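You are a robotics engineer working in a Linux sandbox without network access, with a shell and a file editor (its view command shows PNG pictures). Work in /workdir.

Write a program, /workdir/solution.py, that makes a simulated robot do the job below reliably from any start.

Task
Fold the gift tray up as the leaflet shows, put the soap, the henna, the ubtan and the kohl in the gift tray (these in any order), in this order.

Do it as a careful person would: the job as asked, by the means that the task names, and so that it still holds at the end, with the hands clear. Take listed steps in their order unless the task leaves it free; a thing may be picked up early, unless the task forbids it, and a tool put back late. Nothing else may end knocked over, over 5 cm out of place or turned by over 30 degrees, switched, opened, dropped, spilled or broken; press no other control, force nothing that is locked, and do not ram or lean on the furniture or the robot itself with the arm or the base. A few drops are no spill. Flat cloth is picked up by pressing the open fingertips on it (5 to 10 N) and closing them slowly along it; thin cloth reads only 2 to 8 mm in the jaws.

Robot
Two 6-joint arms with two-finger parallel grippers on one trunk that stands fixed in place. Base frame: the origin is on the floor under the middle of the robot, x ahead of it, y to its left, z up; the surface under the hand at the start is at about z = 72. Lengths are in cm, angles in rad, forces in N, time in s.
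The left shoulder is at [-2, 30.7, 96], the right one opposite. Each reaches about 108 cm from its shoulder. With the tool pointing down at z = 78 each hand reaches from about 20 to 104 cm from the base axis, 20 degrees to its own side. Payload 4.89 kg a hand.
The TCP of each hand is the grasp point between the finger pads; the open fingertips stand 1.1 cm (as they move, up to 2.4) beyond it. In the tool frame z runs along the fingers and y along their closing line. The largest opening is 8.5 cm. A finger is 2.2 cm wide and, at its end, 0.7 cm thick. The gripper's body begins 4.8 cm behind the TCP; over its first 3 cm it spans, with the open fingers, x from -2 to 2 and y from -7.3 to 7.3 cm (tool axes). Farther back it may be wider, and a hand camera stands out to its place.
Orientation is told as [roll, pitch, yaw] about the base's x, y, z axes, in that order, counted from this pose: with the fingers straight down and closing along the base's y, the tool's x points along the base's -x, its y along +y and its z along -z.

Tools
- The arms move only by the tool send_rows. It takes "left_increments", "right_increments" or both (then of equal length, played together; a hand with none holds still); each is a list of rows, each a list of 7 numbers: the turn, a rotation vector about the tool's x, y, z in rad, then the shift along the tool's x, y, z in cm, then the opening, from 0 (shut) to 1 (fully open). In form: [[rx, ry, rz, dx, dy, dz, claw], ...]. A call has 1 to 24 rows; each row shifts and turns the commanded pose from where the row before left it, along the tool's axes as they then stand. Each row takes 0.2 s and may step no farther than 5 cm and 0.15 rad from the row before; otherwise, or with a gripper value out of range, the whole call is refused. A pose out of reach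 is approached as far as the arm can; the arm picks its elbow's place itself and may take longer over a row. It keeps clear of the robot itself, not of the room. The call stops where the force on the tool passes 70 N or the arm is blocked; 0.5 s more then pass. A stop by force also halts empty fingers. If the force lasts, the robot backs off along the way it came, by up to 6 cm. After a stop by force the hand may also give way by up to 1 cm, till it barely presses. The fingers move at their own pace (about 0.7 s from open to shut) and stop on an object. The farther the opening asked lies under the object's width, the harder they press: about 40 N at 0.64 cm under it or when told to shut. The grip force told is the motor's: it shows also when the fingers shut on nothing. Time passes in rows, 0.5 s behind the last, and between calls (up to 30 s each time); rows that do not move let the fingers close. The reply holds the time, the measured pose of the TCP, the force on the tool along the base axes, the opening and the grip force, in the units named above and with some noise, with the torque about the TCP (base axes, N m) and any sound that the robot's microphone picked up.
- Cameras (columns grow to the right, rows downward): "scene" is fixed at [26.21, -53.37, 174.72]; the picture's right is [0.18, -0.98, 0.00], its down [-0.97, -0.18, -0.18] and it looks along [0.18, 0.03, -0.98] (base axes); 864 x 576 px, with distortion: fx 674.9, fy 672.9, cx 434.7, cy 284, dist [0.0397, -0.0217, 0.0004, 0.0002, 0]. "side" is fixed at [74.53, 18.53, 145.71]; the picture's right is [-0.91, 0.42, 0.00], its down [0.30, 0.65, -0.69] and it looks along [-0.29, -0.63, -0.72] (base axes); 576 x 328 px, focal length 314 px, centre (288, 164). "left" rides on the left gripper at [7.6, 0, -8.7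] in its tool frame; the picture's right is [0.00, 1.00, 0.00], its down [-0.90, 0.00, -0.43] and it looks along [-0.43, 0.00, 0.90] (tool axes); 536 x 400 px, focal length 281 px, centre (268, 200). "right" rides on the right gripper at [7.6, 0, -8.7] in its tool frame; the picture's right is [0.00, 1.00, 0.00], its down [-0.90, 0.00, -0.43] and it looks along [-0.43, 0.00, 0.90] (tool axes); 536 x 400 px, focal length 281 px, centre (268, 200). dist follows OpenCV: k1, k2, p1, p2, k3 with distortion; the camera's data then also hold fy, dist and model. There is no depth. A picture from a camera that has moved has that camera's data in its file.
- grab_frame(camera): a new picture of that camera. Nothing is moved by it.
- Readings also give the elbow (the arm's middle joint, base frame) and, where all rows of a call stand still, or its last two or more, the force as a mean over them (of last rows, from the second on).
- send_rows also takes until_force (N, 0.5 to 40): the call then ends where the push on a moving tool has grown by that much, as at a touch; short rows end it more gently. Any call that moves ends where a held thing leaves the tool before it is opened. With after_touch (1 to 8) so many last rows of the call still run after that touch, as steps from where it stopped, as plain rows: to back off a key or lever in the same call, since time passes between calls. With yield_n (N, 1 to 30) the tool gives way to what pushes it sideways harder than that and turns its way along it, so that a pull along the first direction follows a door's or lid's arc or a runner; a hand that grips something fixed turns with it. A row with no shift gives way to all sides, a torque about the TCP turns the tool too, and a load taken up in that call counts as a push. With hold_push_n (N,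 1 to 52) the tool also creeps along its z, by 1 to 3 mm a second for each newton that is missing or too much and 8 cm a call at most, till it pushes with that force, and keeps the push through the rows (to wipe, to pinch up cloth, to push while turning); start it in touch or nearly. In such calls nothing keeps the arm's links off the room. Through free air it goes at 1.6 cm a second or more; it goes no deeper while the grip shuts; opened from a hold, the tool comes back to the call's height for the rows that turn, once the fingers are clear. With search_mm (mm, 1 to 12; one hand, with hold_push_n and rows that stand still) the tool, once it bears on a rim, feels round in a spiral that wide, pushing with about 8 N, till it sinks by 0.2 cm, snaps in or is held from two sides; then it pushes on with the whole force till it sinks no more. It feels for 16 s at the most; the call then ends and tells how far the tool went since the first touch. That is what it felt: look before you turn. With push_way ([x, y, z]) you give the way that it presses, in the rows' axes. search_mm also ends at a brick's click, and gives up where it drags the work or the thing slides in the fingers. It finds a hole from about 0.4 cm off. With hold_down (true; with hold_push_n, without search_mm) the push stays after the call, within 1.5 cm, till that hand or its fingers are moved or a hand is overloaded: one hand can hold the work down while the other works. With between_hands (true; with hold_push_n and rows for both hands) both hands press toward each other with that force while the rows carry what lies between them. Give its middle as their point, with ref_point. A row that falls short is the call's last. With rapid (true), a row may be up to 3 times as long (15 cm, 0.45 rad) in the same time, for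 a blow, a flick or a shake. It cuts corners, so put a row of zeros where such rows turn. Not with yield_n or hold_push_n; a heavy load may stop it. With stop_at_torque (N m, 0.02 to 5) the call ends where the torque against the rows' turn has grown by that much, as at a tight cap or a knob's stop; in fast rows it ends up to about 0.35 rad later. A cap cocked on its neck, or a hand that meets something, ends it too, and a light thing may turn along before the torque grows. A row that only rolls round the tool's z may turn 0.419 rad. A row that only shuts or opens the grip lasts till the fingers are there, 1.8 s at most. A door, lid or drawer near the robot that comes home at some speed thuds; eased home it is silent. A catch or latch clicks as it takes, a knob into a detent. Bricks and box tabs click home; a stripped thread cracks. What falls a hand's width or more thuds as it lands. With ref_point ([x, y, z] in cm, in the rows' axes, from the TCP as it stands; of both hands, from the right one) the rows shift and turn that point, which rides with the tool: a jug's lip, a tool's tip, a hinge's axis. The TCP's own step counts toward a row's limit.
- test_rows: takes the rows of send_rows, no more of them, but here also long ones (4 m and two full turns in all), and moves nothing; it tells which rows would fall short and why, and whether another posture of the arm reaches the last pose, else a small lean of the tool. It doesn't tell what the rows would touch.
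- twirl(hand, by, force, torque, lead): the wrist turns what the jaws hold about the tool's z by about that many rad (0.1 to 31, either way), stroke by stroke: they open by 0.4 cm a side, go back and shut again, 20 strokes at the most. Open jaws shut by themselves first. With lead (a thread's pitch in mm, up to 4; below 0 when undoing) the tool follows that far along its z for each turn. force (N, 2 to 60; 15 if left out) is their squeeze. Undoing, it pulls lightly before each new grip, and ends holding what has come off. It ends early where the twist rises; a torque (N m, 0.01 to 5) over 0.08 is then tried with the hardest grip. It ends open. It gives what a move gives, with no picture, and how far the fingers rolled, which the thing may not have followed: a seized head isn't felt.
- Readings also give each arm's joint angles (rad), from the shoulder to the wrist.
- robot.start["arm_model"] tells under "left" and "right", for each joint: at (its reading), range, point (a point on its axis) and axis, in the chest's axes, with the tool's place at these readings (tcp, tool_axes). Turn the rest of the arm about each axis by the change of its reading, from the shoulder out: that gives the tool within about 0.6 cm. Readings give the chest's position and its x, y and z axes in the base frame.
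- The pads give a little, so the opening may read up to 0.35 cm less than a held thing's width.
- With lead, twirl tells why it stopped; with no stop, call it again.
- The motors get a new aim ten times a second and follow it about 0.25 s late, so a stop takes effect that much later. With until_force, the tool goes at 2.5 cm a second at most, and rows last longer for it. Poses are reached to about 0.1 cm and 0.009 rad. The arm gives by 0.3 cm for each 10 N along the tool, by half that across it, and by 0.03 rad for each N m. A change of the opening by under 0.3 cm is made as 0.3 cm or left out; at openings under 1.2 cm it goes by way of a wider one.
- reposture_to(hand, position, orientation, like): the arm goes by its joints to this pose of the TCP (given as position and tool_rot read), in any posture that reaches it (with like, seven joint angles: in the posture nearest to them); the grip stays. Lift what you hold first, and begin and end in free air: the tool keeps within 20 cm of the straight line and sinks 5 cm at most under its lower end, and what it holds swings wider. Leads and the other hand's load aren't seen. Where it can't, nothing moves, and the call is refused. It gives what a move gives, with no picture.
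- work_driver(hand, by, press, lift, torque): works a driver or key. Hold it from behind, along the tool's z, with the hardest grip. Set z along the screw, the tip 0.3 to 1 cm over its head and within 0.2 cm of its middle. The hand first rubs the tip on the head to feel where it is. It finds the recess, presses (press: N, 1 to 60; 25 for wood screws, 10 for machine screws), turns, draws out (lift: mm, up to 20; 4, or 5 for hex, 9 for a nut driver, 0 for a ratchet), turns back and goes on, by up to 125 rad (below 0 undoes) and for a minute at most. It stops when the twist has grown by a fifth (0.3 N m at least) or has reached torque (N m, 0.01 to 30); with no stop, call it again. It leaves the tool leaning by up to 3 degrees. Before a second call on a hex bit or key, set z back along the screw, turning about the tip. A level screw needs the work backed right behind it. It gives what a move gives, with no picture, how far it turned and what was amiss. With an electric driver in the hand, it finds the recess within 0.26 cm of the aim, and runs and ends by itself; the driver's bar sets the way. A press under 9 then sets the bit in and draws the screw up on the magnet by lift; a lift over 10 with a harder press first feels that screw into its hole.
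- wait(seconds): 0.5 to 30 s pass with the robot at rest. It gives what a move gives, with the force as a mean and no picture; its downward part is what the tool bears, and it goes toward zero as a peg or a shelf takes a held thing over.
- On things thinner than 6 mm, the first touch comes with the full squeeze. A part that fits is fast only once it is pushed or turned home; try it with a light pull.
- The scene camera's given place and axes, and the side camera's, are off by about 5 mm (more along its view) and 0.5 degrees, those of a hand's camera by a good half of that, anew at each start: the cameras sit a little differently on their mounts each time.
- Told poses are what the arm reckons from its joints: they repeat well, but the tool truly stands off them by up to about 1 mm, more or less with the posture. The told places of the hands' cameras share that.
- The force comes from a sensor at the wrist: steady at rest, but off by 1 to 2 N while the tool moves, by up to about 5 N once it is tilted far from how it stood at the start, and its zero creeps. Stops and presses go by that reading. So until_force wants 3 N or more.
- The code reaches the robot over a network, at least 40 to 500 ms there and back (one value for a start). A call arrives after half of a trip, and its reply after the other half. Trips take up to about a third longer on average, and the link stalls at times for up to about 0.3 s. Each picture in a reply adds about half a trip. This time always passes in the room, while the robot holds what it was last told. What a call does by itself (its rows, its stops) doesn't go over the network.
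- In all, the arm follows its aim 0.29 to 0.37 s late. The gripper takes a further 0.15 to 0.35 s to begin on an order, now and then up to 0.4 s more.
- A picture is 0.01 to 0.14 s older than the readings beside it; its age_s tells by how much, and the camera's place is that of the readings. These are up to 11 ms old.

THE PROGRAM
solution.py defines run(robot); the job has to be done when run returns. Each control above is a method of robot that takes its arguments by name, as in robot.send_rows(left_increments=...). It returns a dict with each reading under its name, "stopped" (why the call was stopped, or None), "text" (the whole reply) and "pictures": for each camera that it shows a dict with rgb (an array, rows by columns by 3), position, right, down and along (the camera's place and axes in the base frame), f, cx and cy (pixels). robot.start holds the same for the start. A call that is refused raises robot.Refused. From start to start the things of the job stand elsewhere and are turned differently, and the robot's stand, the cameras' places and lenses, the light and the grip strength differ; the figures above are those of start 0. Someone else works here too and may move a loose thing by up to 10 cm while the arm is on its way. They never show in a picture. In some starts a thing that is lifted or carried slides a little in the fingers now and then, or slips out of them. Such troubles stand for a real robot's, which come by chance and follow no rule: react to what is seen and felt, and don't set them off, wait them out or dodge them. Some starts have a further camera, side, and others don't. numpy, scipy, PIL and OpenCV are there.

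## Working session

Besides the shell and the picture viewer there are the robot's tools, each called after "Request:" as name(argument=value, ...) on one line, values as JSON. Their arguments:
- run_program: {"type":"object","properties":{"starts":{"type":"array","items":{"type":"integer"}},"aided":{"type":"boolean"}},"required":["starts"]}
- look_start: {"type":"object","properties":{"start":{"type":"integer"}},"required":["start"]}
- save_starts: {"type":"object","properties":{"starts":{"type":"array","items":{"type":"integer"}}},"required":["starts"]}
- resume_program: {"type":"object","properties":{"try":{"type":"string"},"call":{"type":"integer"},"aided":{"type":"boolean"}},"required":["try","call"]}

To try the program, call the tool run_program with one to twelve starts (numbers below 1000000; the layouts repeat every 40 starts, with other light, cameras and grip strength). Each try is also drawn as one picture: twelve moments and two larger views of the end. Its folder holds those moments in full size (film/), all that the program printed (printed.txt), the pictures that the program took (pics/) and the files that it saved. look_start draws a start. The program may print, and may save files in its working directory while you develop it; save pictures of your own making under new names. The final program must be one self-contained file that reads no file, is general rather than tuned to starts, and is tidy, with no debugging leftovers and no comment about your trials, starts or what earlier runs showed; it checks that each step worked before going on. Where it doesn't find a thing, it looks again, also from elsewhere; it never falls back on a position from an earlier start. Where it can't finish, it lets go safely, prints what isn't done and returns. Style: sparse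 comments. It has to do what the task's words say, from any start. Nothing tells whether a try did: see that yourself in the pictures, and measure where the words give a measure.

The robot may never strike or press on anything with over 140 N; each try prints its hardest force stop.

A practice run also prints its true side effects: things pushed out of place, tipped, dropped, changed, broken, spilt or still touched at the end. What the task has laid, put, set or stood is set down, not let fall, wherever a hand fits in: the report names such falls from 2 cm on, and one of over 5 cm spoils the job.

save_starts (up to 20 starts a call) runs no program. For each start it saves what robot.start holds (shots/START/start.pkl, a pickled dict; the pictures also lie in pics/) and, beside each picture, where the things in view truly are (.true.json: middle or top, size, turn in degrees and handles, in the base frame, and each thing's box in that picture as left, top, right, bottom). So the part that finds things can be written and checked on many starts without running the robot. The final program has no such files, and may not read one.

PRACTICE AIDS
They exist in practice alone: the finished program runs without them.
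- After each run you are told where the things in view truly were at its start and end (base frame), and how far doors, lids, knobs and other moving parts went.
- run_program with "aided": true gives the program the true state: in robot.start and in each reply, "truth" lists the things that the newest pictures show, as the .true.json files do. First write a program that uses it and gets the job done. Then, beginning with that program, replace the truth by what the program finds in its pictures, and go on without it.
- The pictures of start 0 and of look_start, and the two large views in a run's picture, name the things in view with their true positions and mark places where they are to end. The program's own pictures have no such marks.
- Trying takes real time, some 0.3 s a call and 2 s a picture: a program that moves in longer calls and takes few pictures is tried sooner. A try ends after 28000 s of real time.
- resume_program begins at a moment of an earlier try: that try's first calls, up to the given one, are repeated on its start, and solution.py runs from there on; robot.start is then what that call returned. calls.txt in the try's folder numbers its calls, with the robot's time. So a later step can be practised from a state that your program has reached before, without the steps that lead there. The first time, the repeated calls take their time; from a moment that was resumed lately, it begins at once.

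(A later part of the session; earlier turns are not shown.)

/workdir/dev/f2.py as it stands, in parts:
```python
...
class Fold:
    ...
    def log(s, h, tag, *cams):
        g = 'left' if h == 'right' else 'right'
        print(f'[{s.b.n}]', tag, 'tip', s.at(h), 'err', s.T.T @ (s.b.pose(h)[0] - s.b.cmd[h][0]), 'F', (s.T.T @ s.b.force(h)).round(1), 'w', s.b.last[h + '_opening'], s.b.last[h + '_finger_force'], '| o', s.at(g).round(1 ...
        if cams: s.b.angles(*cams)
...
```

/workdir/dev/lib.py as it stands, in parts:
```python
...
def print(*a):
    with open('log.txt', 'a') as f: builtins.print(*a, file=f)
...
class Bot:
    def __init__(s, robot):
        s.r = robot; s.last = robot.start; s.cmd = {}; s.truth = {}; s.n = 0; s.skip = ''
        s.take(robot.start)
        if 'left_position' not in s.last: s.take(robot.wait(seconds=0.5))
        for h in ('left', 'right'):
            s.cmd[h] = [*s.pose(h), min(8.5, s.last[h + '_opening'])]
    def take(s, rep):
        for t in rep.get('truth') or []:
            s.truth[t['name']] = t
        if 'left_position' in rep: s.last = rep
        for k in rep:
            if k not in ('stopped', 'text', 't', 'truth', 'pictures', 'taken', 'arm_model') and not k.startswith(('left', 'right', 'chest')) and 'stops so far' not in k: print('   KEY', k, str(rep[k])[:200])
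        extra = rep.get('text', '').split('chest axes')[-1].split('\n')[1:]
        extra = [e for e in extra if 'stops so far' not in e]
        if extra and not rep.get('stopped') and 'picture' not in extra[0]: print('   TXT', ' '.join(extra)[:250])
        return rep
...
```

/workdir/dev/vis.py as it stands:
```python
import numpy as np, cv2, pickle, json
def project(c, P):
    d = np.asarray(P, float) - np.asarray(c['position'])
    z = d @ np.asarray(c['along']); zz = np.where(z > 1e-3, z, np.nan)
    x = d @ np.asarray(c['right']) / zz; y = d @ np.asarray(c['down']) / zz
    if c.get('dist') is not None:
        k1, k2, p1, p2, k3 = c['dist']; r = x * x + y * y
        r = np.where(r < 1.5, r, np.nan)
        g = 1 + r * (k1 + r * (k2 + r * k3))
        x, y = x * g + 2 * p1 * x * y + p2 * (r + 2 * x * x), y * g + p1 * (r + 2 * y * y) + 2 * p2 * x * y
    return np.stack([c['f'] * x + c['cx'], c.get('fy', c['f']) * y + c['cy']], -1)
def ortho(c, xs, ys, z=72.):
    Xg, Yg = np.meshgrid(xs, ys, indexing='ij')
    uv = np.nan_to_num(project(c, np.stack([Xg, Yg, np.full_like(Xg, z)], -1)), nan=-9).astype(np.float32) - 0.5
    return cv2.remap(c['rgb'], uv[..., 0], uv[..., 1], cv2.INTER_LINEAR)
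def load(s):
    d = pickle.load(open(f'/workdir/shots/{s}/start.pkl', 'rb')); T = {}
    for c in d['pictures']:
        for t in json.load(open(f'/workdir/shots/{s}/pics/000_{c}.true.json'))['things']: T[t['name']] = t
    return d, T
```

```bash
cd /workdir && python dev/t1.py; python - <<'EOF'
import sys; sys.path.insert(0,'/workdir/dev')
from vis import *
for s in range(30):
    d,T=load(s)
    print(s,[ (k[:2],T[k]['size']) for k in ['gift tray','soap','henna','ubtan','kohl','leaflet'] if k in T], list(d['pictures']), T['leaflet']['yaw'] if 'leaflet' in T else None)
EOF
```

```text
0 edge ang 1.2 dist 17.2 rel yaw -46 {'so': [37, 26], 'ub': [15, 30], 'he': [13, -35], 'ko': [22, -42]} R [-25, -4] L [-24, 80]
1 edge ang 2.0 dist 17.8 rel yaw -29 {'so': [34, 25], 'ub': [33, 45], 'he': [9, -37], 'ko': [26, -24]} R [-27, 3] L [-24, 87]
2 edge ang -0.8 dist 15.0 rel yaw -3 {'so': [12, 33], 'ub': [22, 42], 'he': [35, -25], 'ko': [44, -36], 'le': [42, 7]} R [-19, 1] L [-20, 85]
3 edge ang 43.5 dist 16.8 rel yaw -30 {'so': [14, 46], 'ub': [33, 39], 'he': [30, -26], 'ko': [23, -47]} R [-47, 28] L [10, 89]
4 edge ang -6.0 dist 22.5 rel yaw 11 {'so': [18, 28], 'ub': [39, 36], 'he': [38, -21], 'ko': [7, -33]} R [-13, 0] L [-22, 84]
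5 edge ang 6.8 dist 17.2 rel yaw 18 {'so': [23, 29], 'ub': [20, 44], 'he': [20, -37], 'ko': [11, -42]} R [-29, 12] L [-19, 95]
6 edge ang 42.8 dist 16.8 rel yaw 2 {'so': [18, 50], 'ub': [19, 37], 'he': [18, -32], 'ko': [35, -23]} R [-47, 42] L [10, 103]
7 edge ang 4.0 dist 19.2 rel yaw 28 {'so': [32, 28], 'ub': [22, 41], 'he': [21, -42], 'ko': [37, -31]} R [-32, 2] L [-26, 86]
8 edge ang 5.2 dist 13.0 rel yaw 11 {'so': [15, 40], 'ub': [39, 47], 'he': [27, -33], 'ko': [42, -16]} R [-30, 8] L [-22, 91]
9 edge ang -3.2 dist 19.5 rel yaw 10 {'so': [13, 41], 'ub': [41, 27], 'he': [45, -35], 'ko': [13, -43]} R [-20, 3] L [-25, 87]
10 edge ang -8.0 dist 19.5 rel yaw -16 {'so': [12, 29], 'ub': [28, 32], 'he': [14, -41], 'ko': [26, -25], 'le': [48, -6]} R [-19, -1] L [-31, 82]
11 edge ang -3.5 dist 17.2 rel yaw 10 {'so': [16, 42], 'ub': [23, 33], 'he': [12, -30], 'ko': [43, -19], 'le': [43, 15]} R [-19, 13] L [-24, 96]
12 edge ang -22.0 dist 14.8 rel yaw -3 {'so': [7, 37], 'ub': [23, 29], 'he': [35, -21], 'ko': [15, -31]} R [-19, -5] L [-51, 73]
13 edge ang 33.5 dist 18.5 rel yaw 6 {'so': [10, 36], 'ub': [38, 40], 'he': [12, -27], 'ko': [35, -34], 'le': [45, -8]} R [-39, 11] L [8, 81]
14 edge ang 40.2 dist 17.5 rel yaw 19 {'so': [35, 32], 'ub': [23, 35], 'he': [32, -35], 'ko': [22, -34], 'le': [46, -1]} R [-42, 5] L [13, 69]
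15 edge ang 32.0 dist 18.2 rel yaw -31 {'so': [10, 31], 'ub': [28, 36], 'he': [7, -29], 'ko': [26, -27], 'le': [48, 10]} R [-36, 10] L [8, 81]
16 edge ang 12.2 dist 16.2 rel yaw 11 {'so': [11, 46], 'ub': [26, 46], 'he': [26, -35], 'ko': [45, -11], 'le': [43, 18]} R [-37, 18] L [-19, 100]
17 edge ang 10.0 dist 17.0 rel yaw 33 {'so': [14, 31], 'ub': [30, 29], 'he': [6, -23], 'ko': [21, -46], 'le': [49, -1]} R [-28, -1] L [-13, 81]
18 edge ang -14.8 dist 16.8 rel yaw -13 {'so': [28, 36], 'ub': [31, 18], 'he': [27, -55], 'ko': [22, -40]} R [-16, -10] L [-38, 71]
19 edge ang -7.0 dist 21.5 rel yaw 11 {'so': [31, 24], 'ub': [32, 33], 'he': [10, -24], 'ko': [28, -30]} R [-14, 7] L [-24, 90]
20 edge ang 8.8 dist 19.5 rel yaw -24 {'so': [17, 37], 'ub': [38, 29], 'he': [15, -39], 'ko': [6, -41]} R [-24, 4] L [-11, 87]
21 edge ang 14.8 dist 18.8 rel yaw 10 {'so': [24, 34], 'ub': [8, 26], 'he': [27, -36], 'ko': [18, -30], 'le': [47, 2]} R [-29, -3] L [-8, 78]
22 edge ang 33.2 dist 16.2 rel yaw -4 {'so': [32, 31], 'ub': [22, 47], 'he': [39, -37], 'ko': [30, -30], 'le': [48, 4]} R [-37, 13] L [9, 83]
23 edge ang -0.8 dist 15.5 rel yaw 21 {'so': [22, 34], 'ub': [36, 38], 'he': [20, -34], 'ko': [9, -30]} R [-26, 9] L [-27, 93]
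24 edge ang 7.0 dist 15.5 rel yaw -26 {'so': [18, 38], 'ub': [29, 30], 'he': [11, -35], 'ko': [28, -31], 'le': [46, 9]} R [-26, -3] L [-16, 80]
25 edge ang -5.2 dist 19.0 rel yaw 1 {'so': [7, 24], 'ub': [16, 43], 'he': [9, -33], 'ko': [25, -29]} R [-20, 4] L [-28, 88]
26 edge ang 12.5 dist 19.8 rel yaw 6 {'so': [12, 44], 'ub': [39, 38], 'he': [27, -29], 'ko': [44, -29]} R [-28, 14] L [-9, 96]
27 edge ang 9.2 dist 14.5 rel yaw -22 {'so': [20, 34], 'ub': [30, 44], 'he': [21, -45], 'ko': [26, -28], 'le': [49, 7]} R [-21, 5] L [-7, 87]
28 edge ang -13.5 dist 26.8 rel yaw 18 {'so': [19, 42], 'ub': [15, 24], 'he': [63, -27], 'ko': [33, -30]} R [-19, -19] L [-39, 63]
29 edge ang 31.0 dist 14.2 rel yaw -26 {'so': [12, 34], 'ub': [17, 46], 'he': [9, -28], 'ko': [29, -38]} R [-47, 10] L [-4, 82]
0 [('gi', [21.6, 13.3, 0.3]), ('so', [7.5, 4.8, 2.6]), ('he', [8.0, 5.0, 2.2]), ('ub', [4.8, 4.8, 3.0]), ('ko', [4.0, 4.0, 2.2])] ['scene', 'right', 'left', 'side'] None
1 [('gi', [21.6, 13.3, 0.3]), ('so', [7.5, 4.8, 2.6]), ('he', [8.0, 5.0, 2.2]), ('ub', [4.8, 4.8, 3.0]), ('ko', [4.0, 4.0, 2.2])] ['scene', 'right', 'left', 'side'] None
2 [('gi', [21.6, 13.3, 0.3]), ('so', [7.5, 4.8, 2.6]), ('he', [8.0, 5.0, 2.2]), ('ub', [4.8, 4.8, 3.0]), ('ko', [4.0, 4.0, 2.2]), ('le', [42.0, 19.3, 26.5])] ['scene', 'right', 'left', 'side'] -85.0
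3 [('gi', [21.6, 13.3, 0.3]), ('so', [7.5, 4.8, 2.6]), ('he', [8.0, 5.0, 2.2]), ('ub', [4.8, 4.8, 3.0]), ('ko', [4.0, 4.0, 2.2])] ['scene', 'right', 'left', 'side'] None
4 [('gi', [21.6, 13.3, 0.3]), ('so', [7.5, 4.8, 2.6]), ('he', [8.0, 5.0, 2.2]), ('ub', [4.8, 4.8, 3.0]), ('ko', [4.0, 4.0, 2.2])] ['scene', 'right', 'left', 'side'] None
5 [('gi', [21.6, 13.3, 0.3]), ('so', [7.5, 4.8, 2.6]), ('he', [8.0, 5.0, 2.2]), ('ub', [4.8, 4.8, 3.0]), ('ko', [4.0, 4.0, 2.2])] ['scene', 'right', 'left', 'side'] None
6 [('gi', [21.6, 13.3, 0.3]), ('so', [7.5, 4.8, 2.6]), ('he', [8.0, 5.0, 2.2]), ('ub', [4.8, 4.8, 3.0]), ('ko', [4.0, 4.0, 2.2])] ['scene', 'right', 'left', 'side'] None
7 [('gi', [21.6, 13.3, 0.3]), ('so', [7.5, 4.8, 2.6]), ('he', [8.0, 5.0, 2.2]), ('ub', [4.8, 4.8, 3.0]), ('ko', [4.0, 4.0, 2.2])] ['scene', 'right', 'left', 'side'] None
8 [('gi', [21.6, 13.3, 0.3]), ('so', [7.5, 4.8, 2.6]), ('he', [8.0, 5.0, 2.2]), ('ub', [4.8, 4.8, 3.0]), ('ko', [4.0, 4.0, 2.2])] ['scene', 'right', 'left', 'side'] None
9 [('gi', [21.6, 13.3, 0.3]), ('so', [7.5, 4.8, 2.6]), ('he', [8.0, 5.0, 2.2]), ('ub', [4.8, 4.8, 3.0]), ('ko', [4.0, 4.0, 2.2])] ['scene', 'right', 'left', 'side'] None
10 [('gi', [21.6, 13.3, 0.3]), ('so', [7.5, 4.8, 2.6]), ('he', [8.0, 5.0, 2.2]), ('ub', [4.8, 4.8, 3.0]), ('ko', [4.0, 4.0, 2.2]), ('le', [42.0, 19.3, 26.5])] ['scene', 'right', 'left', 'side'] -99.0
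11 [('gi', [21.6, 13.3, 0.3]), ('so', [7.5, 4.8, 2.6]), ('he', [8.0, 5.0, 2.2]), ('ub', [4.8, 4.8, 3.0]), ('ko', [4.0, 4.0, 2.2]), ('le', [42.0, 19.3, 26.5])] ['scene', 'right', 'left', 'side'] -92.0
12 [('gi', [21.6, 13.3, 0.3]), ('so', [7.5, 4.8, 2.6]), ('he', [8.0, 5.0, 2.2]), ('ub', [4.8, 4.8, 3.0]), ('ko', [4.0, 4.0, 2.2])] ['scene', 'right', 'left', 'side'] None
13 [('gi', [21.6, 13.3, 0.3]), ('so', [7.5, 4.8, 2.6]), ('he', [8.0, 5.0, 2.2]), ('ub', [4.8, 4.8, 3.0]), ('ko', [4.0, 4.0, 2.2]), ('le', [42.0, 19.3, 26.5])] ['scene', 'right', 'left', 'side'] -57.0
14 [('gi', [21.6, 13.3, 0.3]), ('so', [7.5, 4.8, 2.6]), ('he', [8.0, 5.0, 2.2]), ('ub', [4.8, 4.8, 3.0]), ('ko', [4.0, 4.0, 2.2]), ('le', [42.0, 19.3, 26.5])] ['scene', 'right', 'left', 'side'] -54.0
15 [('gi', [21.6, 13.3, 0.3]), ('so', [7.5, 4.8, 2.6]), ('he', [8.0, 5.0, 2.2]), ('ub', [4.8, 4.8, 3.0]), ('ko', [4.0, 4.0, 2.2]), ('le', [42.0, 19.3, 26.5])] ['scene', 'right', 'left', 'side'] -58.0
16 [('gi', [21.6, 13.3, 0.3]), ('so', [7.5, 4.8, 2.6]), ('he', [8.0, 5.0, 2.2]), ('ub', [4.8, 4.8, 3.0]), ('ko', [4.0, 4.0, 2.2]), ('le', [42.0, 19.3, 26.5])] ['scene', 'right', 'left', 'side'] -70.0
17 [('gi', [21.6, 13.3, 0.3]), ('so', [7.5, 4.8, 2.6]), ('he', [8.0, 5.0, 2.2]), ('ub', [4.8, 4.8, 3.0]), ('ko', [4.0, 4.0, 2.2]), ('le', [42.0, 19.3, 26.5])] ['scene', 'right', 'left', 'side'] -79.0
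18 [('gi', [21.6, 13.3, 0.3]), ('so', [7.5, 4.8, 2.6]), ('he', [8.0, 5.0, 2.2]), ('ub', [4.8, 4.8, 3.0]), ('ko', [4.0, 4.0, 2.2])] ['scene', 'right', 'left', 'side'] None
19 [('gi', [21.6, 13.3, 0.3]), ('so', [7.5, 4.8, 2.6]), ('he', [8.0, 5.0, 2.2]), ('ub', [4.8, 4.8, 3.0]), ('ko', [4.0, 4.0, 2.2])] ['scene', 'right', 'left', 'side'] None
20 [('gi', [21.6, 13.3, 0.3]), ('so', [7.5, 4.8, 2.6]), ('he', [8.0, 5.0, 2.2]), ('ub', [4.8, 4.8, 3.0]), ('ko', [4.0, 4.0, 2.2])] ['scene', 'right', 'left', 'side'] None
21 [('gi', [21.6, 13.3, 0.3]), ('so', [7.5, 4.8, 2.6]), ('he', [8.0, 5.0, 2.2]), ('ub', [4.8, 4.8, 3.0]), ('ko', [4.0, 4.0, 2.2]), ('le', [42.0, 19.3, 26.5])] ['scene', 'right', 'left', 'side'] -79.0
22 [('gi', [21.6, 13.3, 0.3]), ('so', [7.5, 4.8, 2.6]), ('he', [8.0, 5.0, 2.2]), ('ub', [4.8, 4.8, 3.0]), ('ko', [4.0, 4.0, 2.2]), ('le', [42.0, 19.3, 26.5])] ['scene', 'right', 'left', 'side'] -55.0
23 [('gi', [21.6, 13.3, 0.3]), ('so', [7.5, 4.8, 2.6]), ('he', [8.0, 5.0, 2.2]), ('ub', [4.8, 4.8, 3.0]), ('ko', [4.0, 4.0, 2.2])] ['scene', 'right', 'left', 'side'] None
24 [('gi', [21.6, 13.3, 0.3]), ('so', [7.5, 4.8, 2.6]), ('he', [8.0, 5.0, 2.2]), ('ub', [4.8, 4.8, 3.0]), ('ko', [4.0, 4.0, 2.2]), ('le', [42.0, 19.3, 26.5])] ['scene', 'right', 'left', 'side'] -83.0
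25 [('gi', [21.6, 13.3, 0.3]), ('so', [7.5, 4.8, 2.6]), ('he', [8.0, 5.0, 2.2]), ('ub', [4.8, 4.8, 3.0]), ('ko', [4.0, 4.0, 2.2])] ['scene', 'right', 'left', 'side'] None
26 [('gi', [21.6, 13.3, 0.3]), ('so', [7.5, 4.8, 2.6]), ('he', [8.0, 5.0, 2.2]), ('ub', [4.8, 4.8, 3.0]), ('ko', [4.0, 4.0, 2.2])] ['scene', 'right', 'left', 'side'] None
27 [('gi', [21.6, 13.3, 0.3]), ('so', [7.5, 4.8, 2.6]), ('he', [8.0, 5.0, 2.2]), ('ub', [4.8, 4.8, 3.0]), ('ko', [4.0, 4.0, 2.2]), ('le', [42.0, 19.3, 26.5])] ['scene', 'right', 'left', 'side'] -80.0
28 [('gi', [21.6, 13.3, 0.3]), ('so', [7.5, 4.8, 2.6]), ('he', [8.0, 5.0, 2.2]), ('ub', [4.8, 4.8, 3.0]), ('ko', [4.0, 4.0, 2.2])] ['scene', 'right', 'left', 'side'] None
29 [('gi', [21.6, 13.3, 0.3]), ('so', [7.5, 4.8, 2.6]), ('he', [8.0, 5.0, 2.2]), ('ub', [4.8, 4.8, 3.0]), ('ko', [4.0, 4.0, 2.2])] ['scene', 'right', 'left', 'side'] None
```

View /workdir/pics/tops.png

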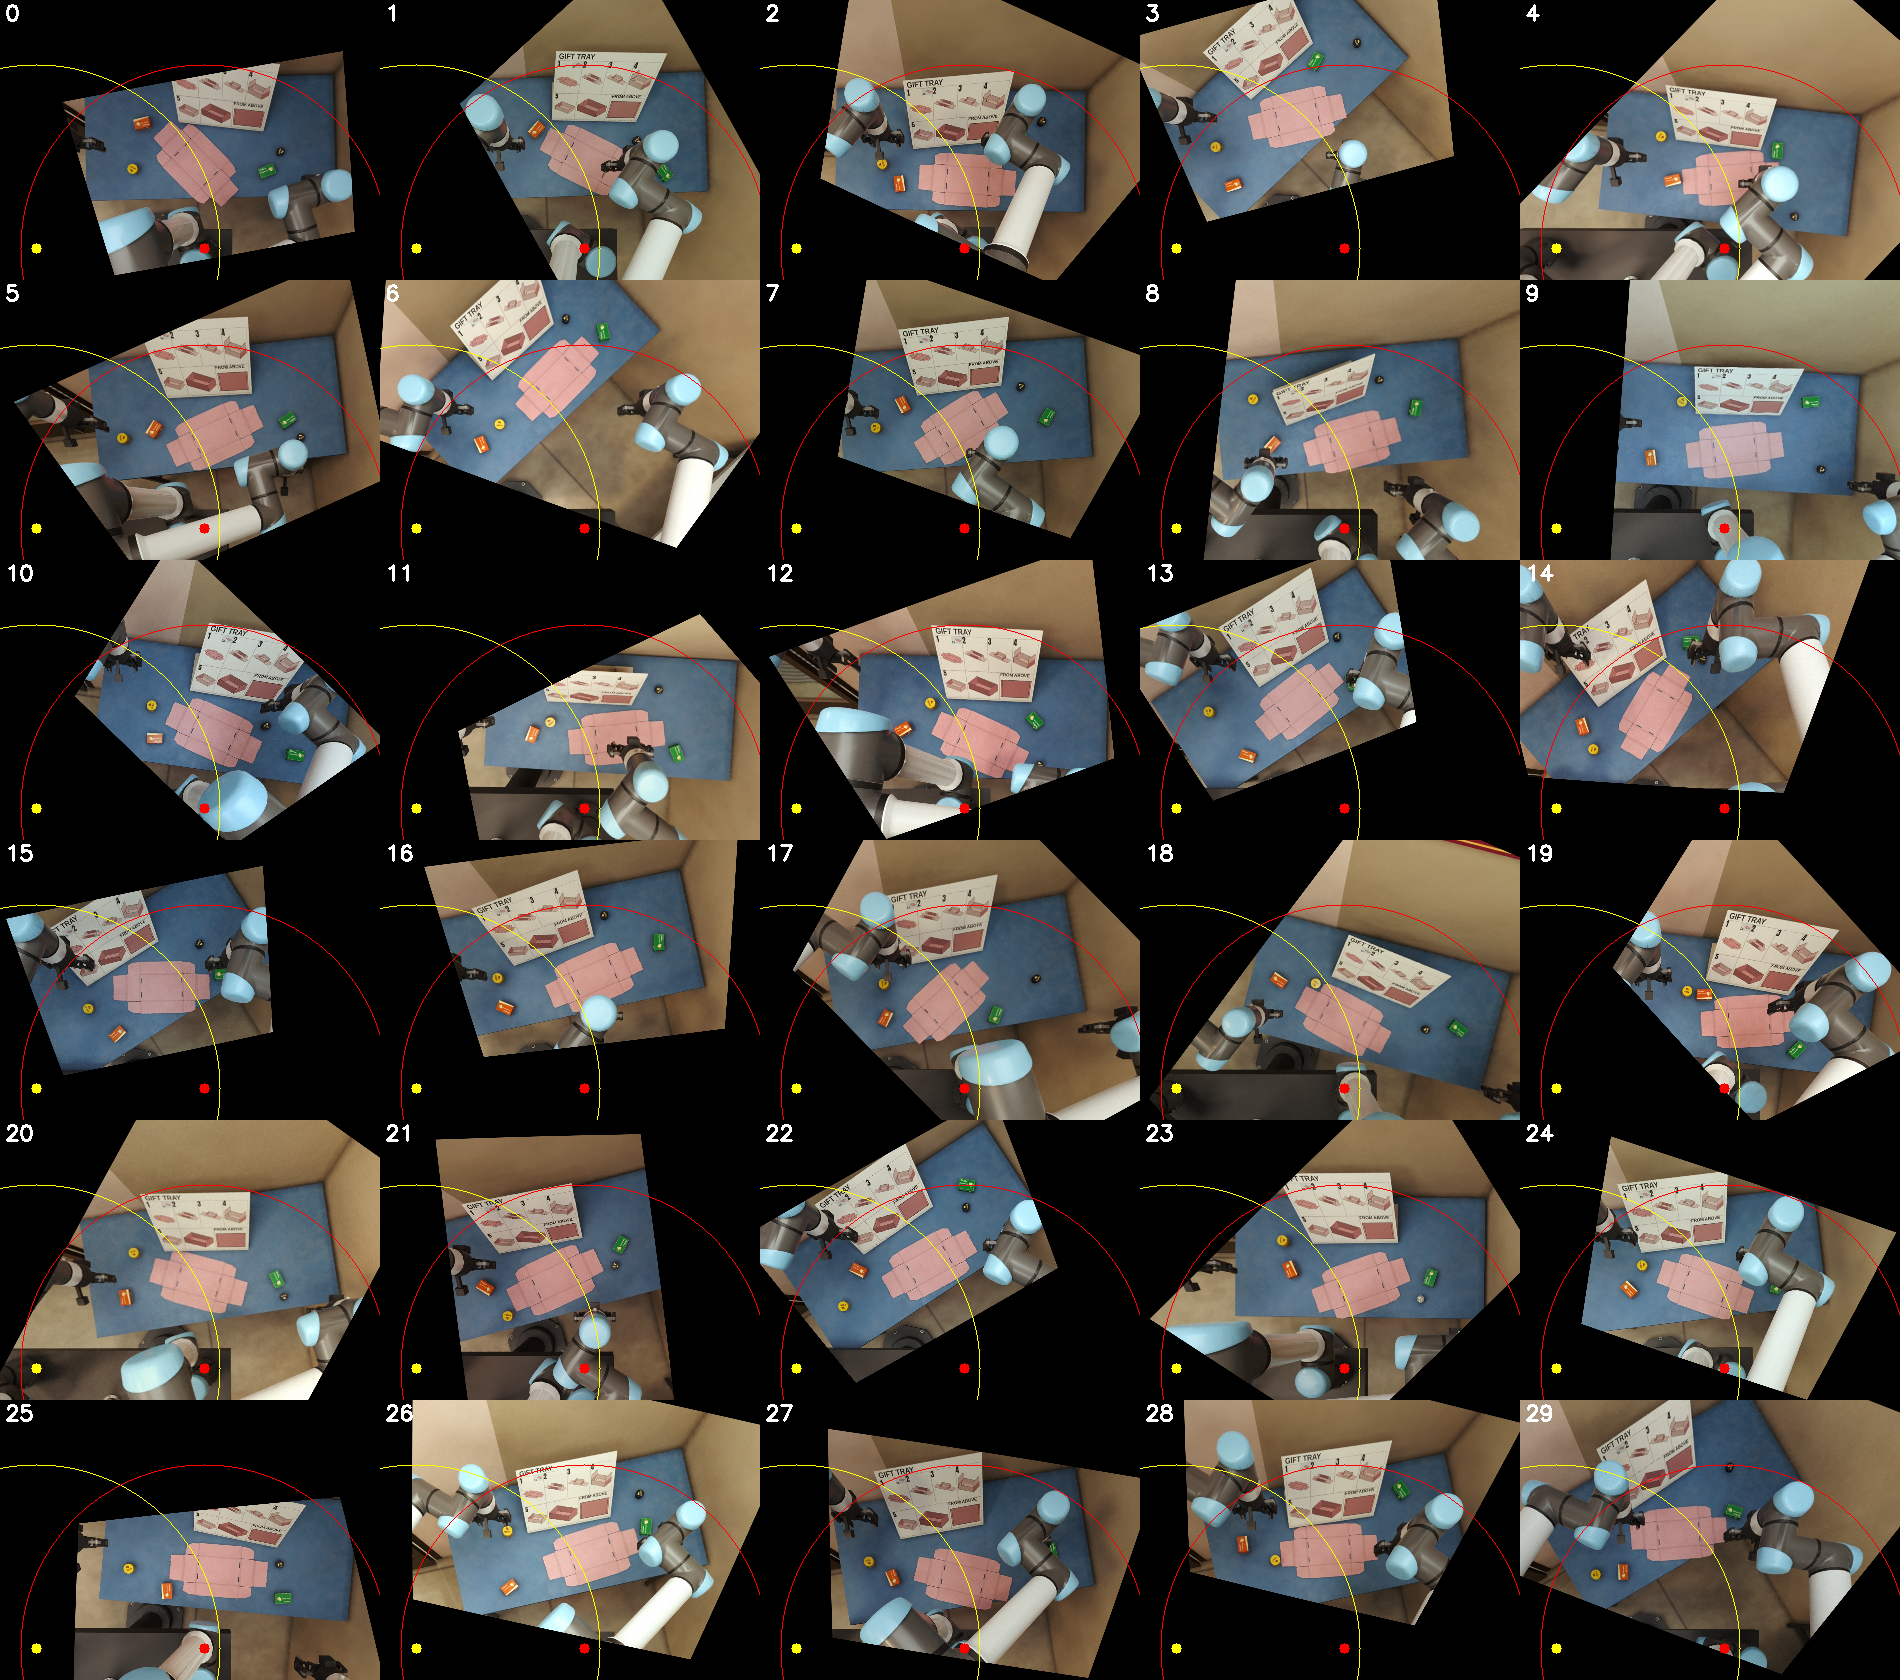

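```bash
cd /workdir && cat > dev/crops.py <<'EOF'
import sys; sys.path.insert(0,'/workdir/dev')
from vis import *
rows=[]
for name in ['soap','henna','ubtan','kohl']:
  for cams in (['scene'],['left','right']):
    L=[]
    for s in range(30):
        d,T=load(s)
        for c in cams:
            cam=d['pictures'][c]; uv=project(cam,T[name]['centre']); H,W=cam['rgb'].shape[:2]
            r=int(6*cam['f']/np.linalg.norm(np.array(T[name]['centre'])-cam['position']))
            if r<uv[0]<W-r and r<uv[1]<H-r:
                u,v=uv.astype(int); L.append(cv2.resize(cam['rgb'][v-r:v+r,u-r:u+r],(100,100),interpolation=cv2.INTER_CUBIC))
    L=(L+[np.zeros((100,100,3),np.uint8)]*16)[:16]; rows.append(np.hstack(L))
cv2.imwrite('/workdir/pics/a.png',np.vstack(rows)[...,::-1])
EOF
python dev/crops.py
```

```text
(no output)
```

View /workdir/pics/a.png

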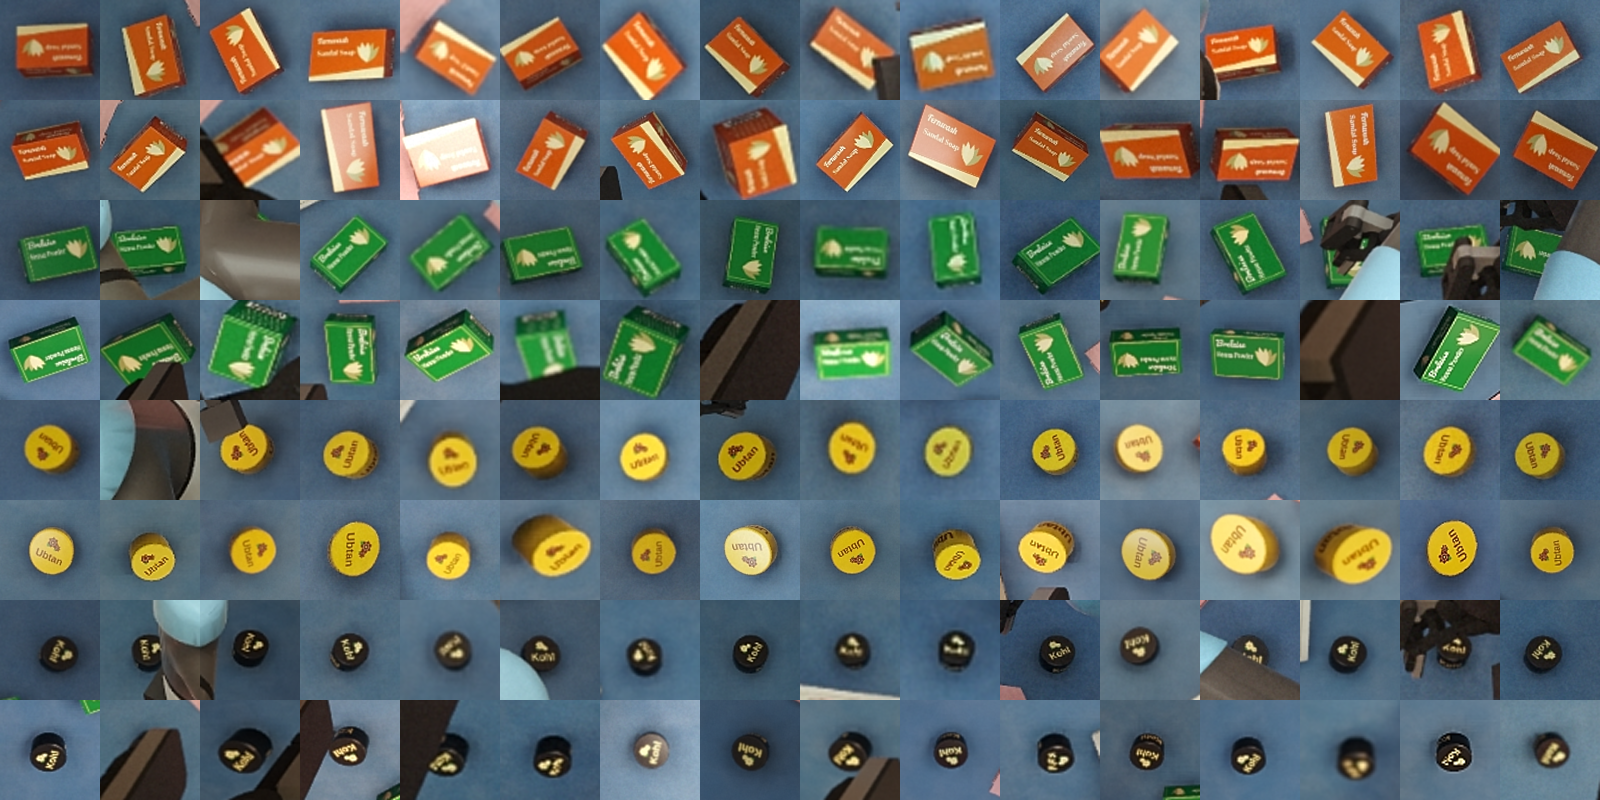

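```bash
cd /workdir && cat > dev/t2.py <<'EOF'
import sys; sys.path.insert(0,'/workdir/dev')
from vis import *
W=[]
for s in map(int,sys.argv[2:]):
    d,T=load(s)
    for c in sys.argv[1].split(','):
        im=cv2.GaussianBlur(d['pictures'][c]['rgb'].astype(np.float32),(0,0),0.8); L=np.log(im+12)
        a=L[...,0]-L[...,2]; g=L[...,1]-(L[...,0]+L[...,2])/2
        A=cv2.applyColorMap(np.clip(128+a*200,0,255).astype(np.uint8),cv2.COLORMAP_JET)
        G=cv2.applyColorMap(np.clip(128+g*600,0,255).astype(np.uint8),cv2.COLORMAP_JET)
        W.append(np.hstack([cv2.resize(x,(320,226),interpolation=cv2.INTER_AREA) for x in (d['pictures'][c]['rgb'][...,::-1],A,G)]))
cv2.imwrite('/workdir/pics/a.png',np.vstack([np.hstack(W[i:i+2]) for i in range(0,len(W),2)]))
EOF
python dev/t2.py scene,right 0 4 9 10 16 23
cat > dev/t3.py <<'EOF'
import sys; sys.path.insert(0,'/workdir/dev')
from vis import *
S={}
rng=np.random.default_rng(0)
for s in range(30):
    d,T=load(s)
    for c,cam in d['pictures'].items():
        im=cv2.GaussianBlur(cam['rgb'].astype(np.float32),(0,0),0.8); L=np.log(im+12)
        F=np.dstack([L[...,0]-L[...,2],L[...,1]-(L[...,0]+L[...,2])/2,im.mean(-1)])
        def add(n,P):
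            uv=np.nan_to_num(project(cam,P),nan=-1).astype(int); ok=(uv>=0).all(1)&(uv<im.shape[1::-1]).all(1)
            if ok.mean()>.7: S.setdefault(n,[]).append(np.median(F[uv[ok,1],uv[ok,0]],0))
        names=[t['name'] for t in json.load(open(f'/workdir/shots/{s}/pics/000_{c}.true.json'))['things']]
        for n in ['soap','henna','ubtan','kohl','gift tray']:
            if n not in names: continue
            p=np.array(T[n]['centre']); p[2]=T[n]['foot_top_z'][1]
            add(n,p+np.c_[rng.uniform(-1.4,1.4,(60,2)),np.zeros(60)])
            t=np.linspace(0,6.28,40)
            if n!='gift tray': add('table',np.c_[p[0]+7*np.cos(t),p[1]+7*np.sin(t),72+0*t])
        if 'leaflet' in names:
            p=np.array(T['leaflet']['centre']); y=np.radians(T['leaflet']['yaw']); ex=np.array([np.cos(y),np.sin(y),0]); ey=np.array([-ex[1],ex[0],0]); u=rng.uniform(0,1,200)[:,None]
            add('leaflet',p+ex*rng.uniform(-20,20,200)[:,None]-ey*9.65*(1-u)+np.array([0,0,26.5])*(u-.5))
np.set_printoptions(precision=2,suppress=True,linewidth=200)
for n,v in S.items(): print(n,len(v),*np.percentile(v,[0,3,50,97,100],axis=0).T)
EOF
python dev/t3.py
```

```text
soap 83 [-0.32  0.23  1.36  2.02  2.2 ] [-0.08 -0.04  0.08  0.22  0.28] [ 38.34  78.16 113.14 199.39 239.07]
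table 337 [-0.6  -0.54 -0.39  0.18  0.34] [-0.03  0.    0.04  0.07  0.08] [ 46.38  67.51  98.68 141.03 163.92]
henna 89 [-0.76 -0.33  0.02  0.28  0.35] [-0.03 -0.    0.66  1.06  1.28] [ 17.24  34.57  78.73 129.57 174.66]
ubtan 90 [0.13 0.19 1.54 1.93 2.18] [-0.03 -0.    0.56  0.78  0.84] [ 35.71  44.63 134.39 179.78 202.52]
kohl 89 [-0.5  -0.29  0.34  0.49  0.56] [-0.02 -0.    0.07  0.13  0.14] [ 14.25  33.17  64.9  153.72 202.03]
gift tray 98 [0.1  0.18 0.3  0.42 0.52] [-0.15 -0.13 -0.1  -0.07  0.01] [ 75.73 140.71 170.95 208.59 230.24]
leaflet 29 [0.02 0.05 0.16 0.26 0.26] [-0.01 -0.01  0.02  0.03  0.04] [104.95 108.02 162.95 199.86 203.97]
```

View /workdir/pics/a.png

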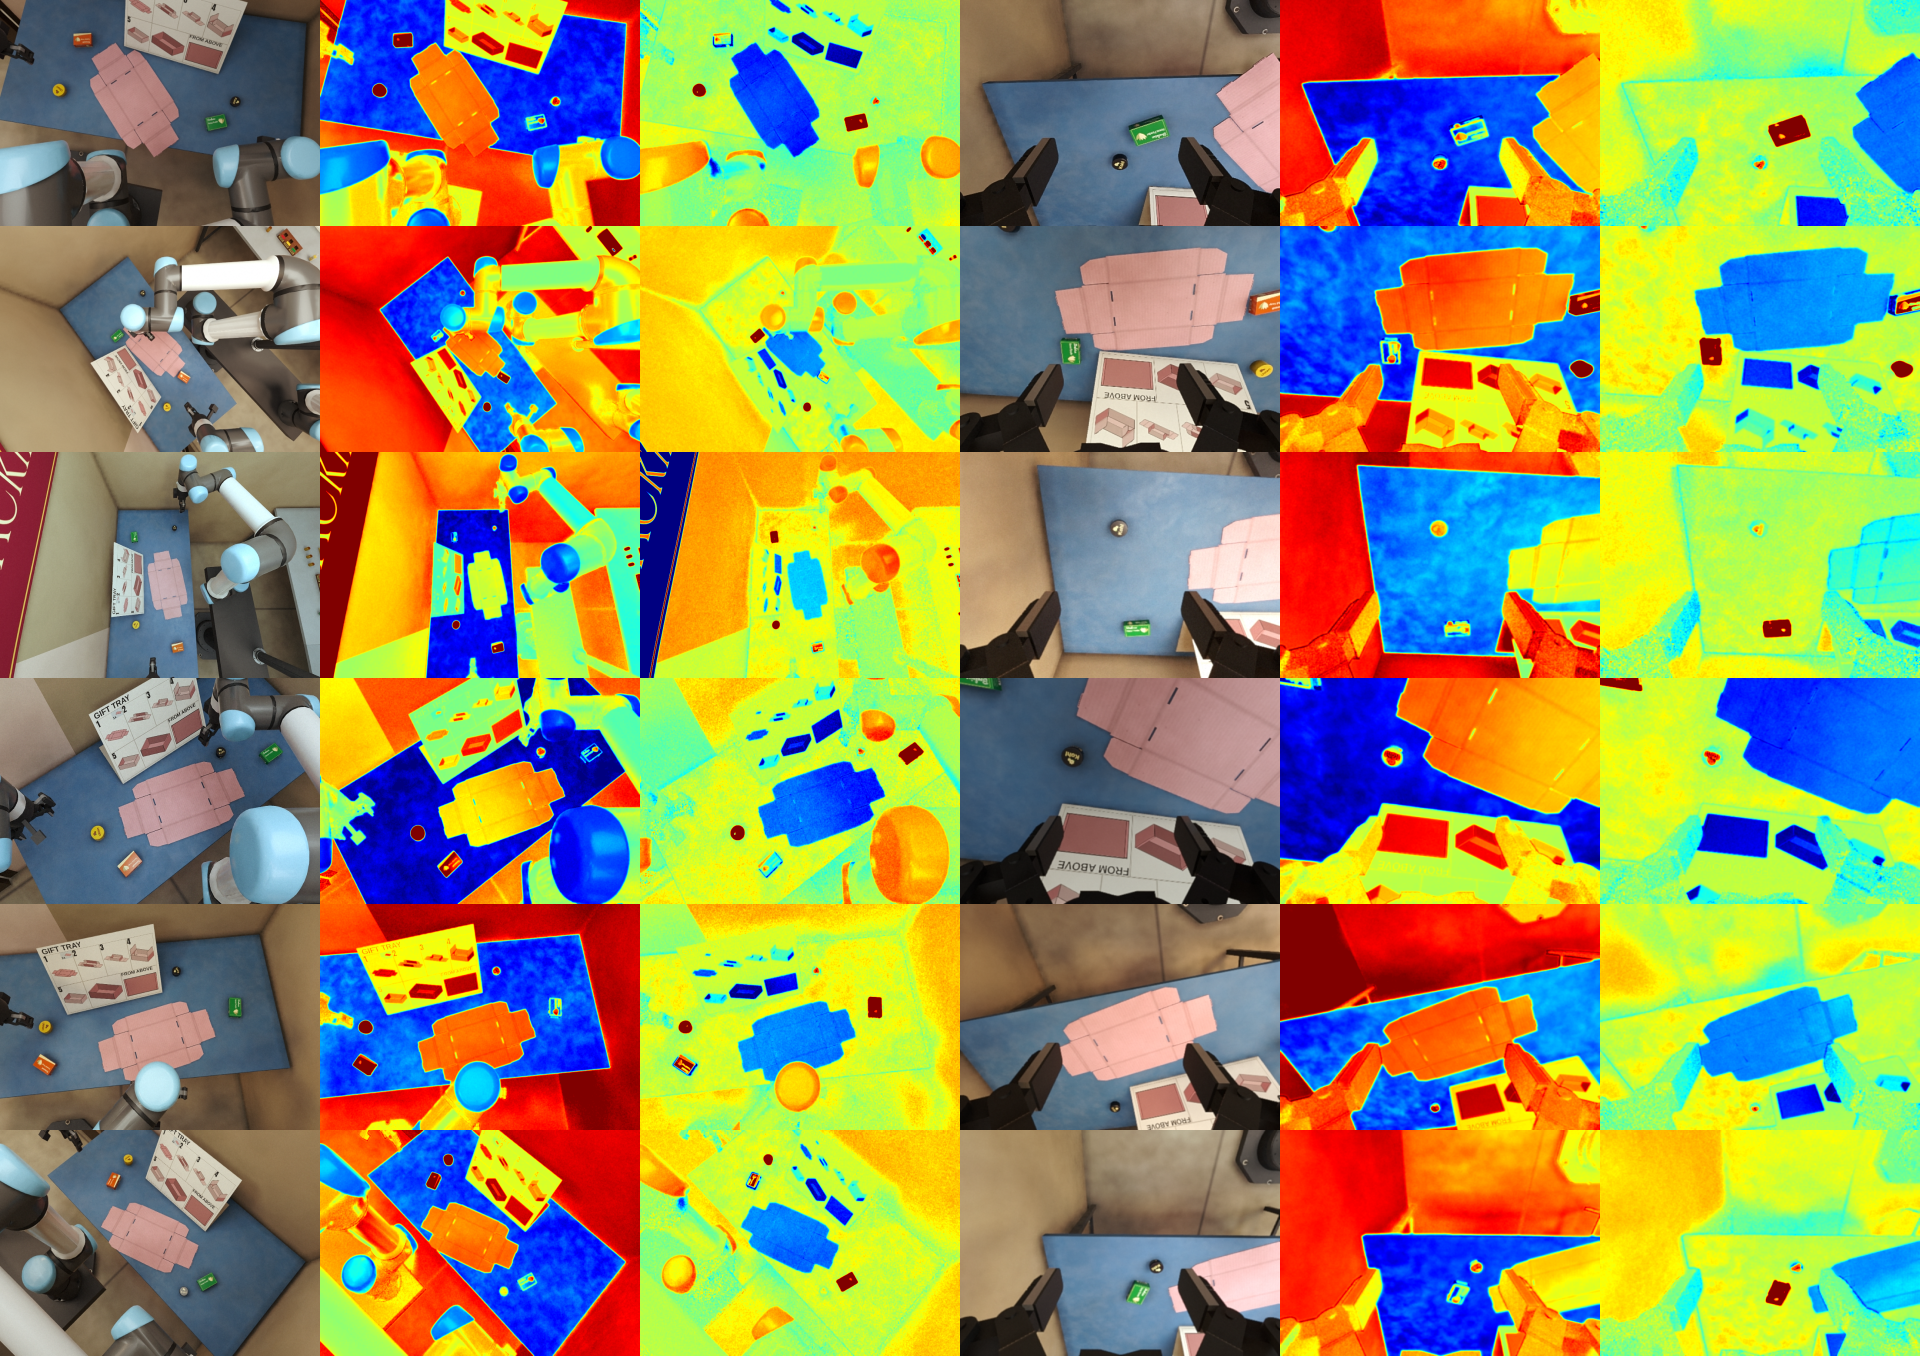

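```bash
cd /workdir && cat > dev/t4.py <<'EOF'
import sys; sys.path.insert(0,'/workdir/dev')
from vis import *
d,T=load(10); g=T['gift tray']; cam=d['pictures']['right']; y=np.radians(g['yaw'])
xs=np.arange(4,26,0.025); ys=np.arange(14.5,-2,-0.025); Xg,Yg=np.meshgrid(xs,ys)
P=np.stack([g['centre'][0]+Xg*np.cos(y)-Yg*np.sin(y),g['centre'][1]+Xg*np.sin(y)+Yg*np.cos(y),72.3+0*Xg],-1)
uv=project(cam,P).astype(np.float32)-.5
im=cv2.remap(cam['rgb'],uv[...,0],uv[...,1],cv2.INTER_CUBIC)[...,::-1].copy()
for x in range(4,26):
    for yy in range(-1,15):
        cv2.circle(im,(int((x-4)*40),int((14.5-yy)*40)),1,(0,255,255),-1)
    cv2.putText(im,str(x),(int((x-4)*40)-8,12),0,.4,(255,255,255))
for yy in range(-1,15): cv2.putText(im,str(yy),(0,int((14.5-yy)*40)),0,.4,(255,255,255))
d,T=load(9); cam=d['pictures']['right']; B=cv2.resize(cam['rgb'][...,::-1],None,fx=1.65,fy=1.65)
cv2.imwrite('/workdir/pics/a.png',np.hstack([im,B[:660]]))
print(d['arm_model']['right']['range'], {k:v for k,v in cam.items() if k!='rgb'}, d['right_position'], d['right_tool_rot'])
for s in range(0,30,3):
    d,T=load(s); c=d['pictures']['right']; print(s,c['rgb'].shape,c['f'],np.round(np.array(c['position'])-d['right_position'],1),c['along'],c.get('dist'),d['pictures']['scene']['rgb'].shape,d['chest position'],d['left_position'],d['right_position'])
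EOF
python dev/t4.py
```

```text
[[-2.96706, 2.96706], [-1.65806, 1.95477], [0.0, 0.0], [0.03491, 2.86234], [-1.15192, 4.76475], [-2.96706, 2.96706], [-3.05433, 3.05433]] {'position': array([ 27.39, -89.24, 112.09]), 'right': array([4.e-04, 1.e+00, 1.e-04]), 'down': array([ 9.023e-01, -5.000e-04,  4.313e-01]), 'along': array([ 4.313e-01, -1.000e-04, -9.023e-01]), 'f': 281.4, 'cx': 268.0, 'cy': 200.0, 'age_s': 0.03} [35.06, -89.27, 103.33] [0.0, 0.0, 0.0]
0 (400, 536, 3) 281.4 [-7.6  0.   8.7] [ 0.4292  0.0019 -0.9032] None (576, 864, 3) [0.0, 0.02, 96.02] [47.36, -3.51, 100.47] [31.81, -78.98, 97.36]
3 (400, 536, 3) 281.4 [-7.6  0.   8.8] [ 4.287e-01 -5.000e-04 -9.034e-01] None (576, 864, 3) [-0.01, -0.01, 95.99] [64.97, 12.86, 103.29] [52.19, -39.58, 95.72]
6 (400, 536, 3) 281.4 [-7.6  0.   8.7] [ 0.4324  0.001  -0.9017] None (576, 864, 3) [-0.01, -0.01, 96.0] [58.88, 11.28, 97.03] [58.14, -55.44, 98.92]
9 (400, 536, 3) 281.4 [-7.7  0.   8.8] [ 4.313e-01 -1.000e-04 -9.023e-01] None (576, 864, 3) [-0.02, 0.01, 96.01] [56.02, -2.63, 103.25] [35.06, -89.27, 103.33]
12 (400, 536, 3) 281.4 [-7.6  0.   8.8] [ 4.308e-01 -7.000e-04 -9.025e-01] None (576, 864, 3) [-0.02, 0.0, 96.0] [61.56, -0.85, 96.13] [14.39, -78.84, 101.36]
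15 (400, 536, 3) 281.4 [-7.6  0.   8.8] [ 0.4297 -0.001  -0.903 ] None (576, 864, 3) [-0.01, -0.01, 96.01] [55.61, 7.15, 105.36] [56.09, -43.34, 103.22]
18 (400, 536, 3) 281.4 [-7.6  0.1  8.8] [ 0.4314 -0.0027 -0.9022] None (576, 864, 3) [-0.02, -0.01, 96.0] [46.66, -8.52, 98.35] [20.73, -92.07, 104.45]
21 (400, 536, 3) 281.4 [-7.6  0.   8.8] [ 4.320e-01 -7.000e-04 -9.019e-01] None (576, 864, 3) [0.02, 0.01, 95.99] [55.69, -6.4, 104.07] [38.3, -46.36, 99.02]
24 (400, 536, 3) 281.4 [-7.6  0.   8.7] [ 0.4305 -0.001  -0.9026] None (576, 864, 3) [-0.01, -0.0, 95.99] [56.06, -1.63, 99.6] [48.45, -50.62, 102.13]
27 (400, 536, 3) 281.4 [-7.6  0.   8.8] [ 4.311e-01 -9.000e-04 -9.023e-01] None (576, 864, 3) [0.02, -0.01, 96.01] [55.94, -3.16, 98.7] [45.64, -63.93, 100.17]
```

View /workdir/pics/a.png

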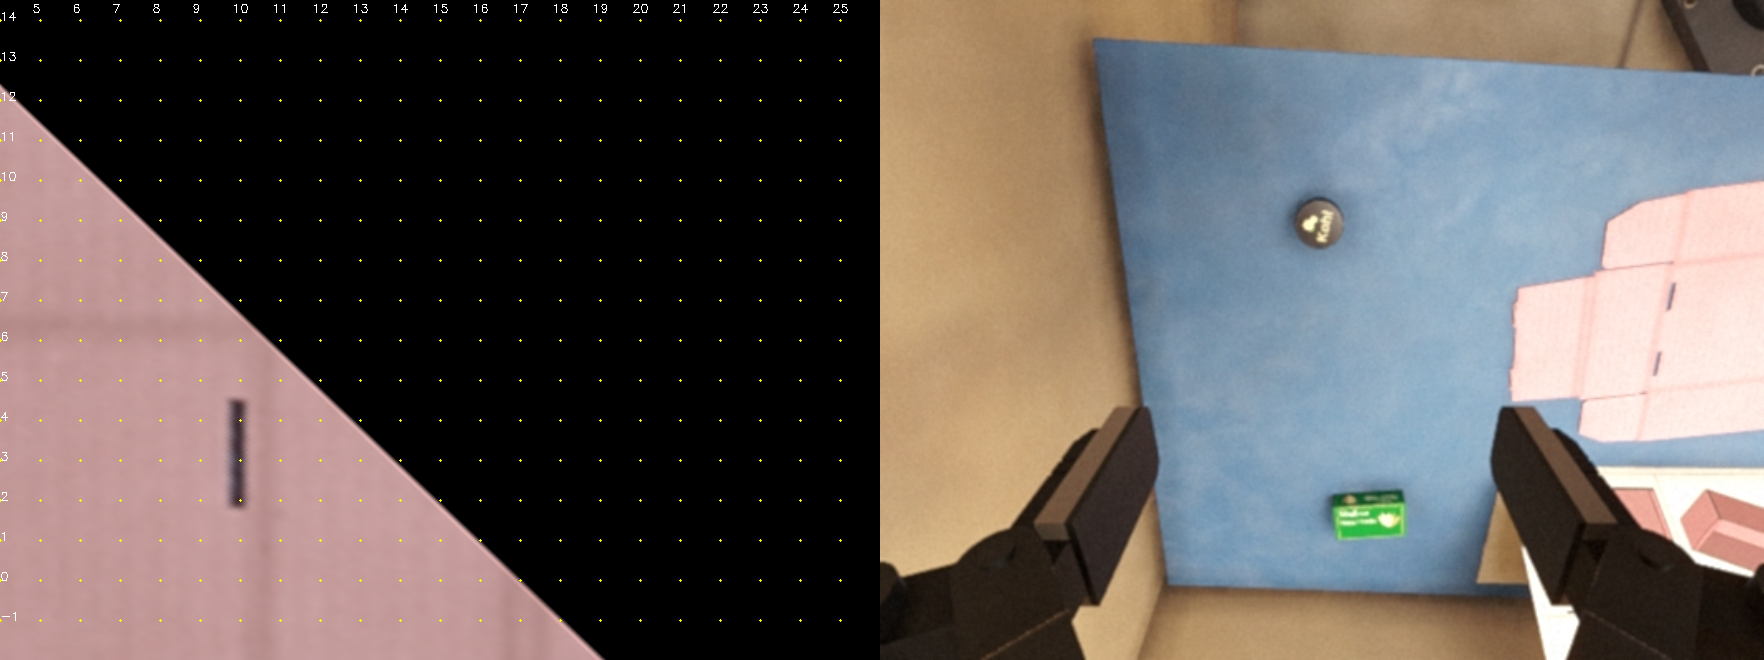

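```bash
cd /workdir && sed -i "s/y=np.radians(g\['yaw'\])/y=np.radians(g['yaw']+180)/; s/^cv2.imwrite.*/cv2.imwrite('\/workdir\/pics\/a.png',im); sys.exit()/" dev/t4.py && sed -i "s/^P=np.stack/Yg=-Yg\nP=np.stack/" dev/t4.py && python dev/t4.py
```

```text
(no output)
```

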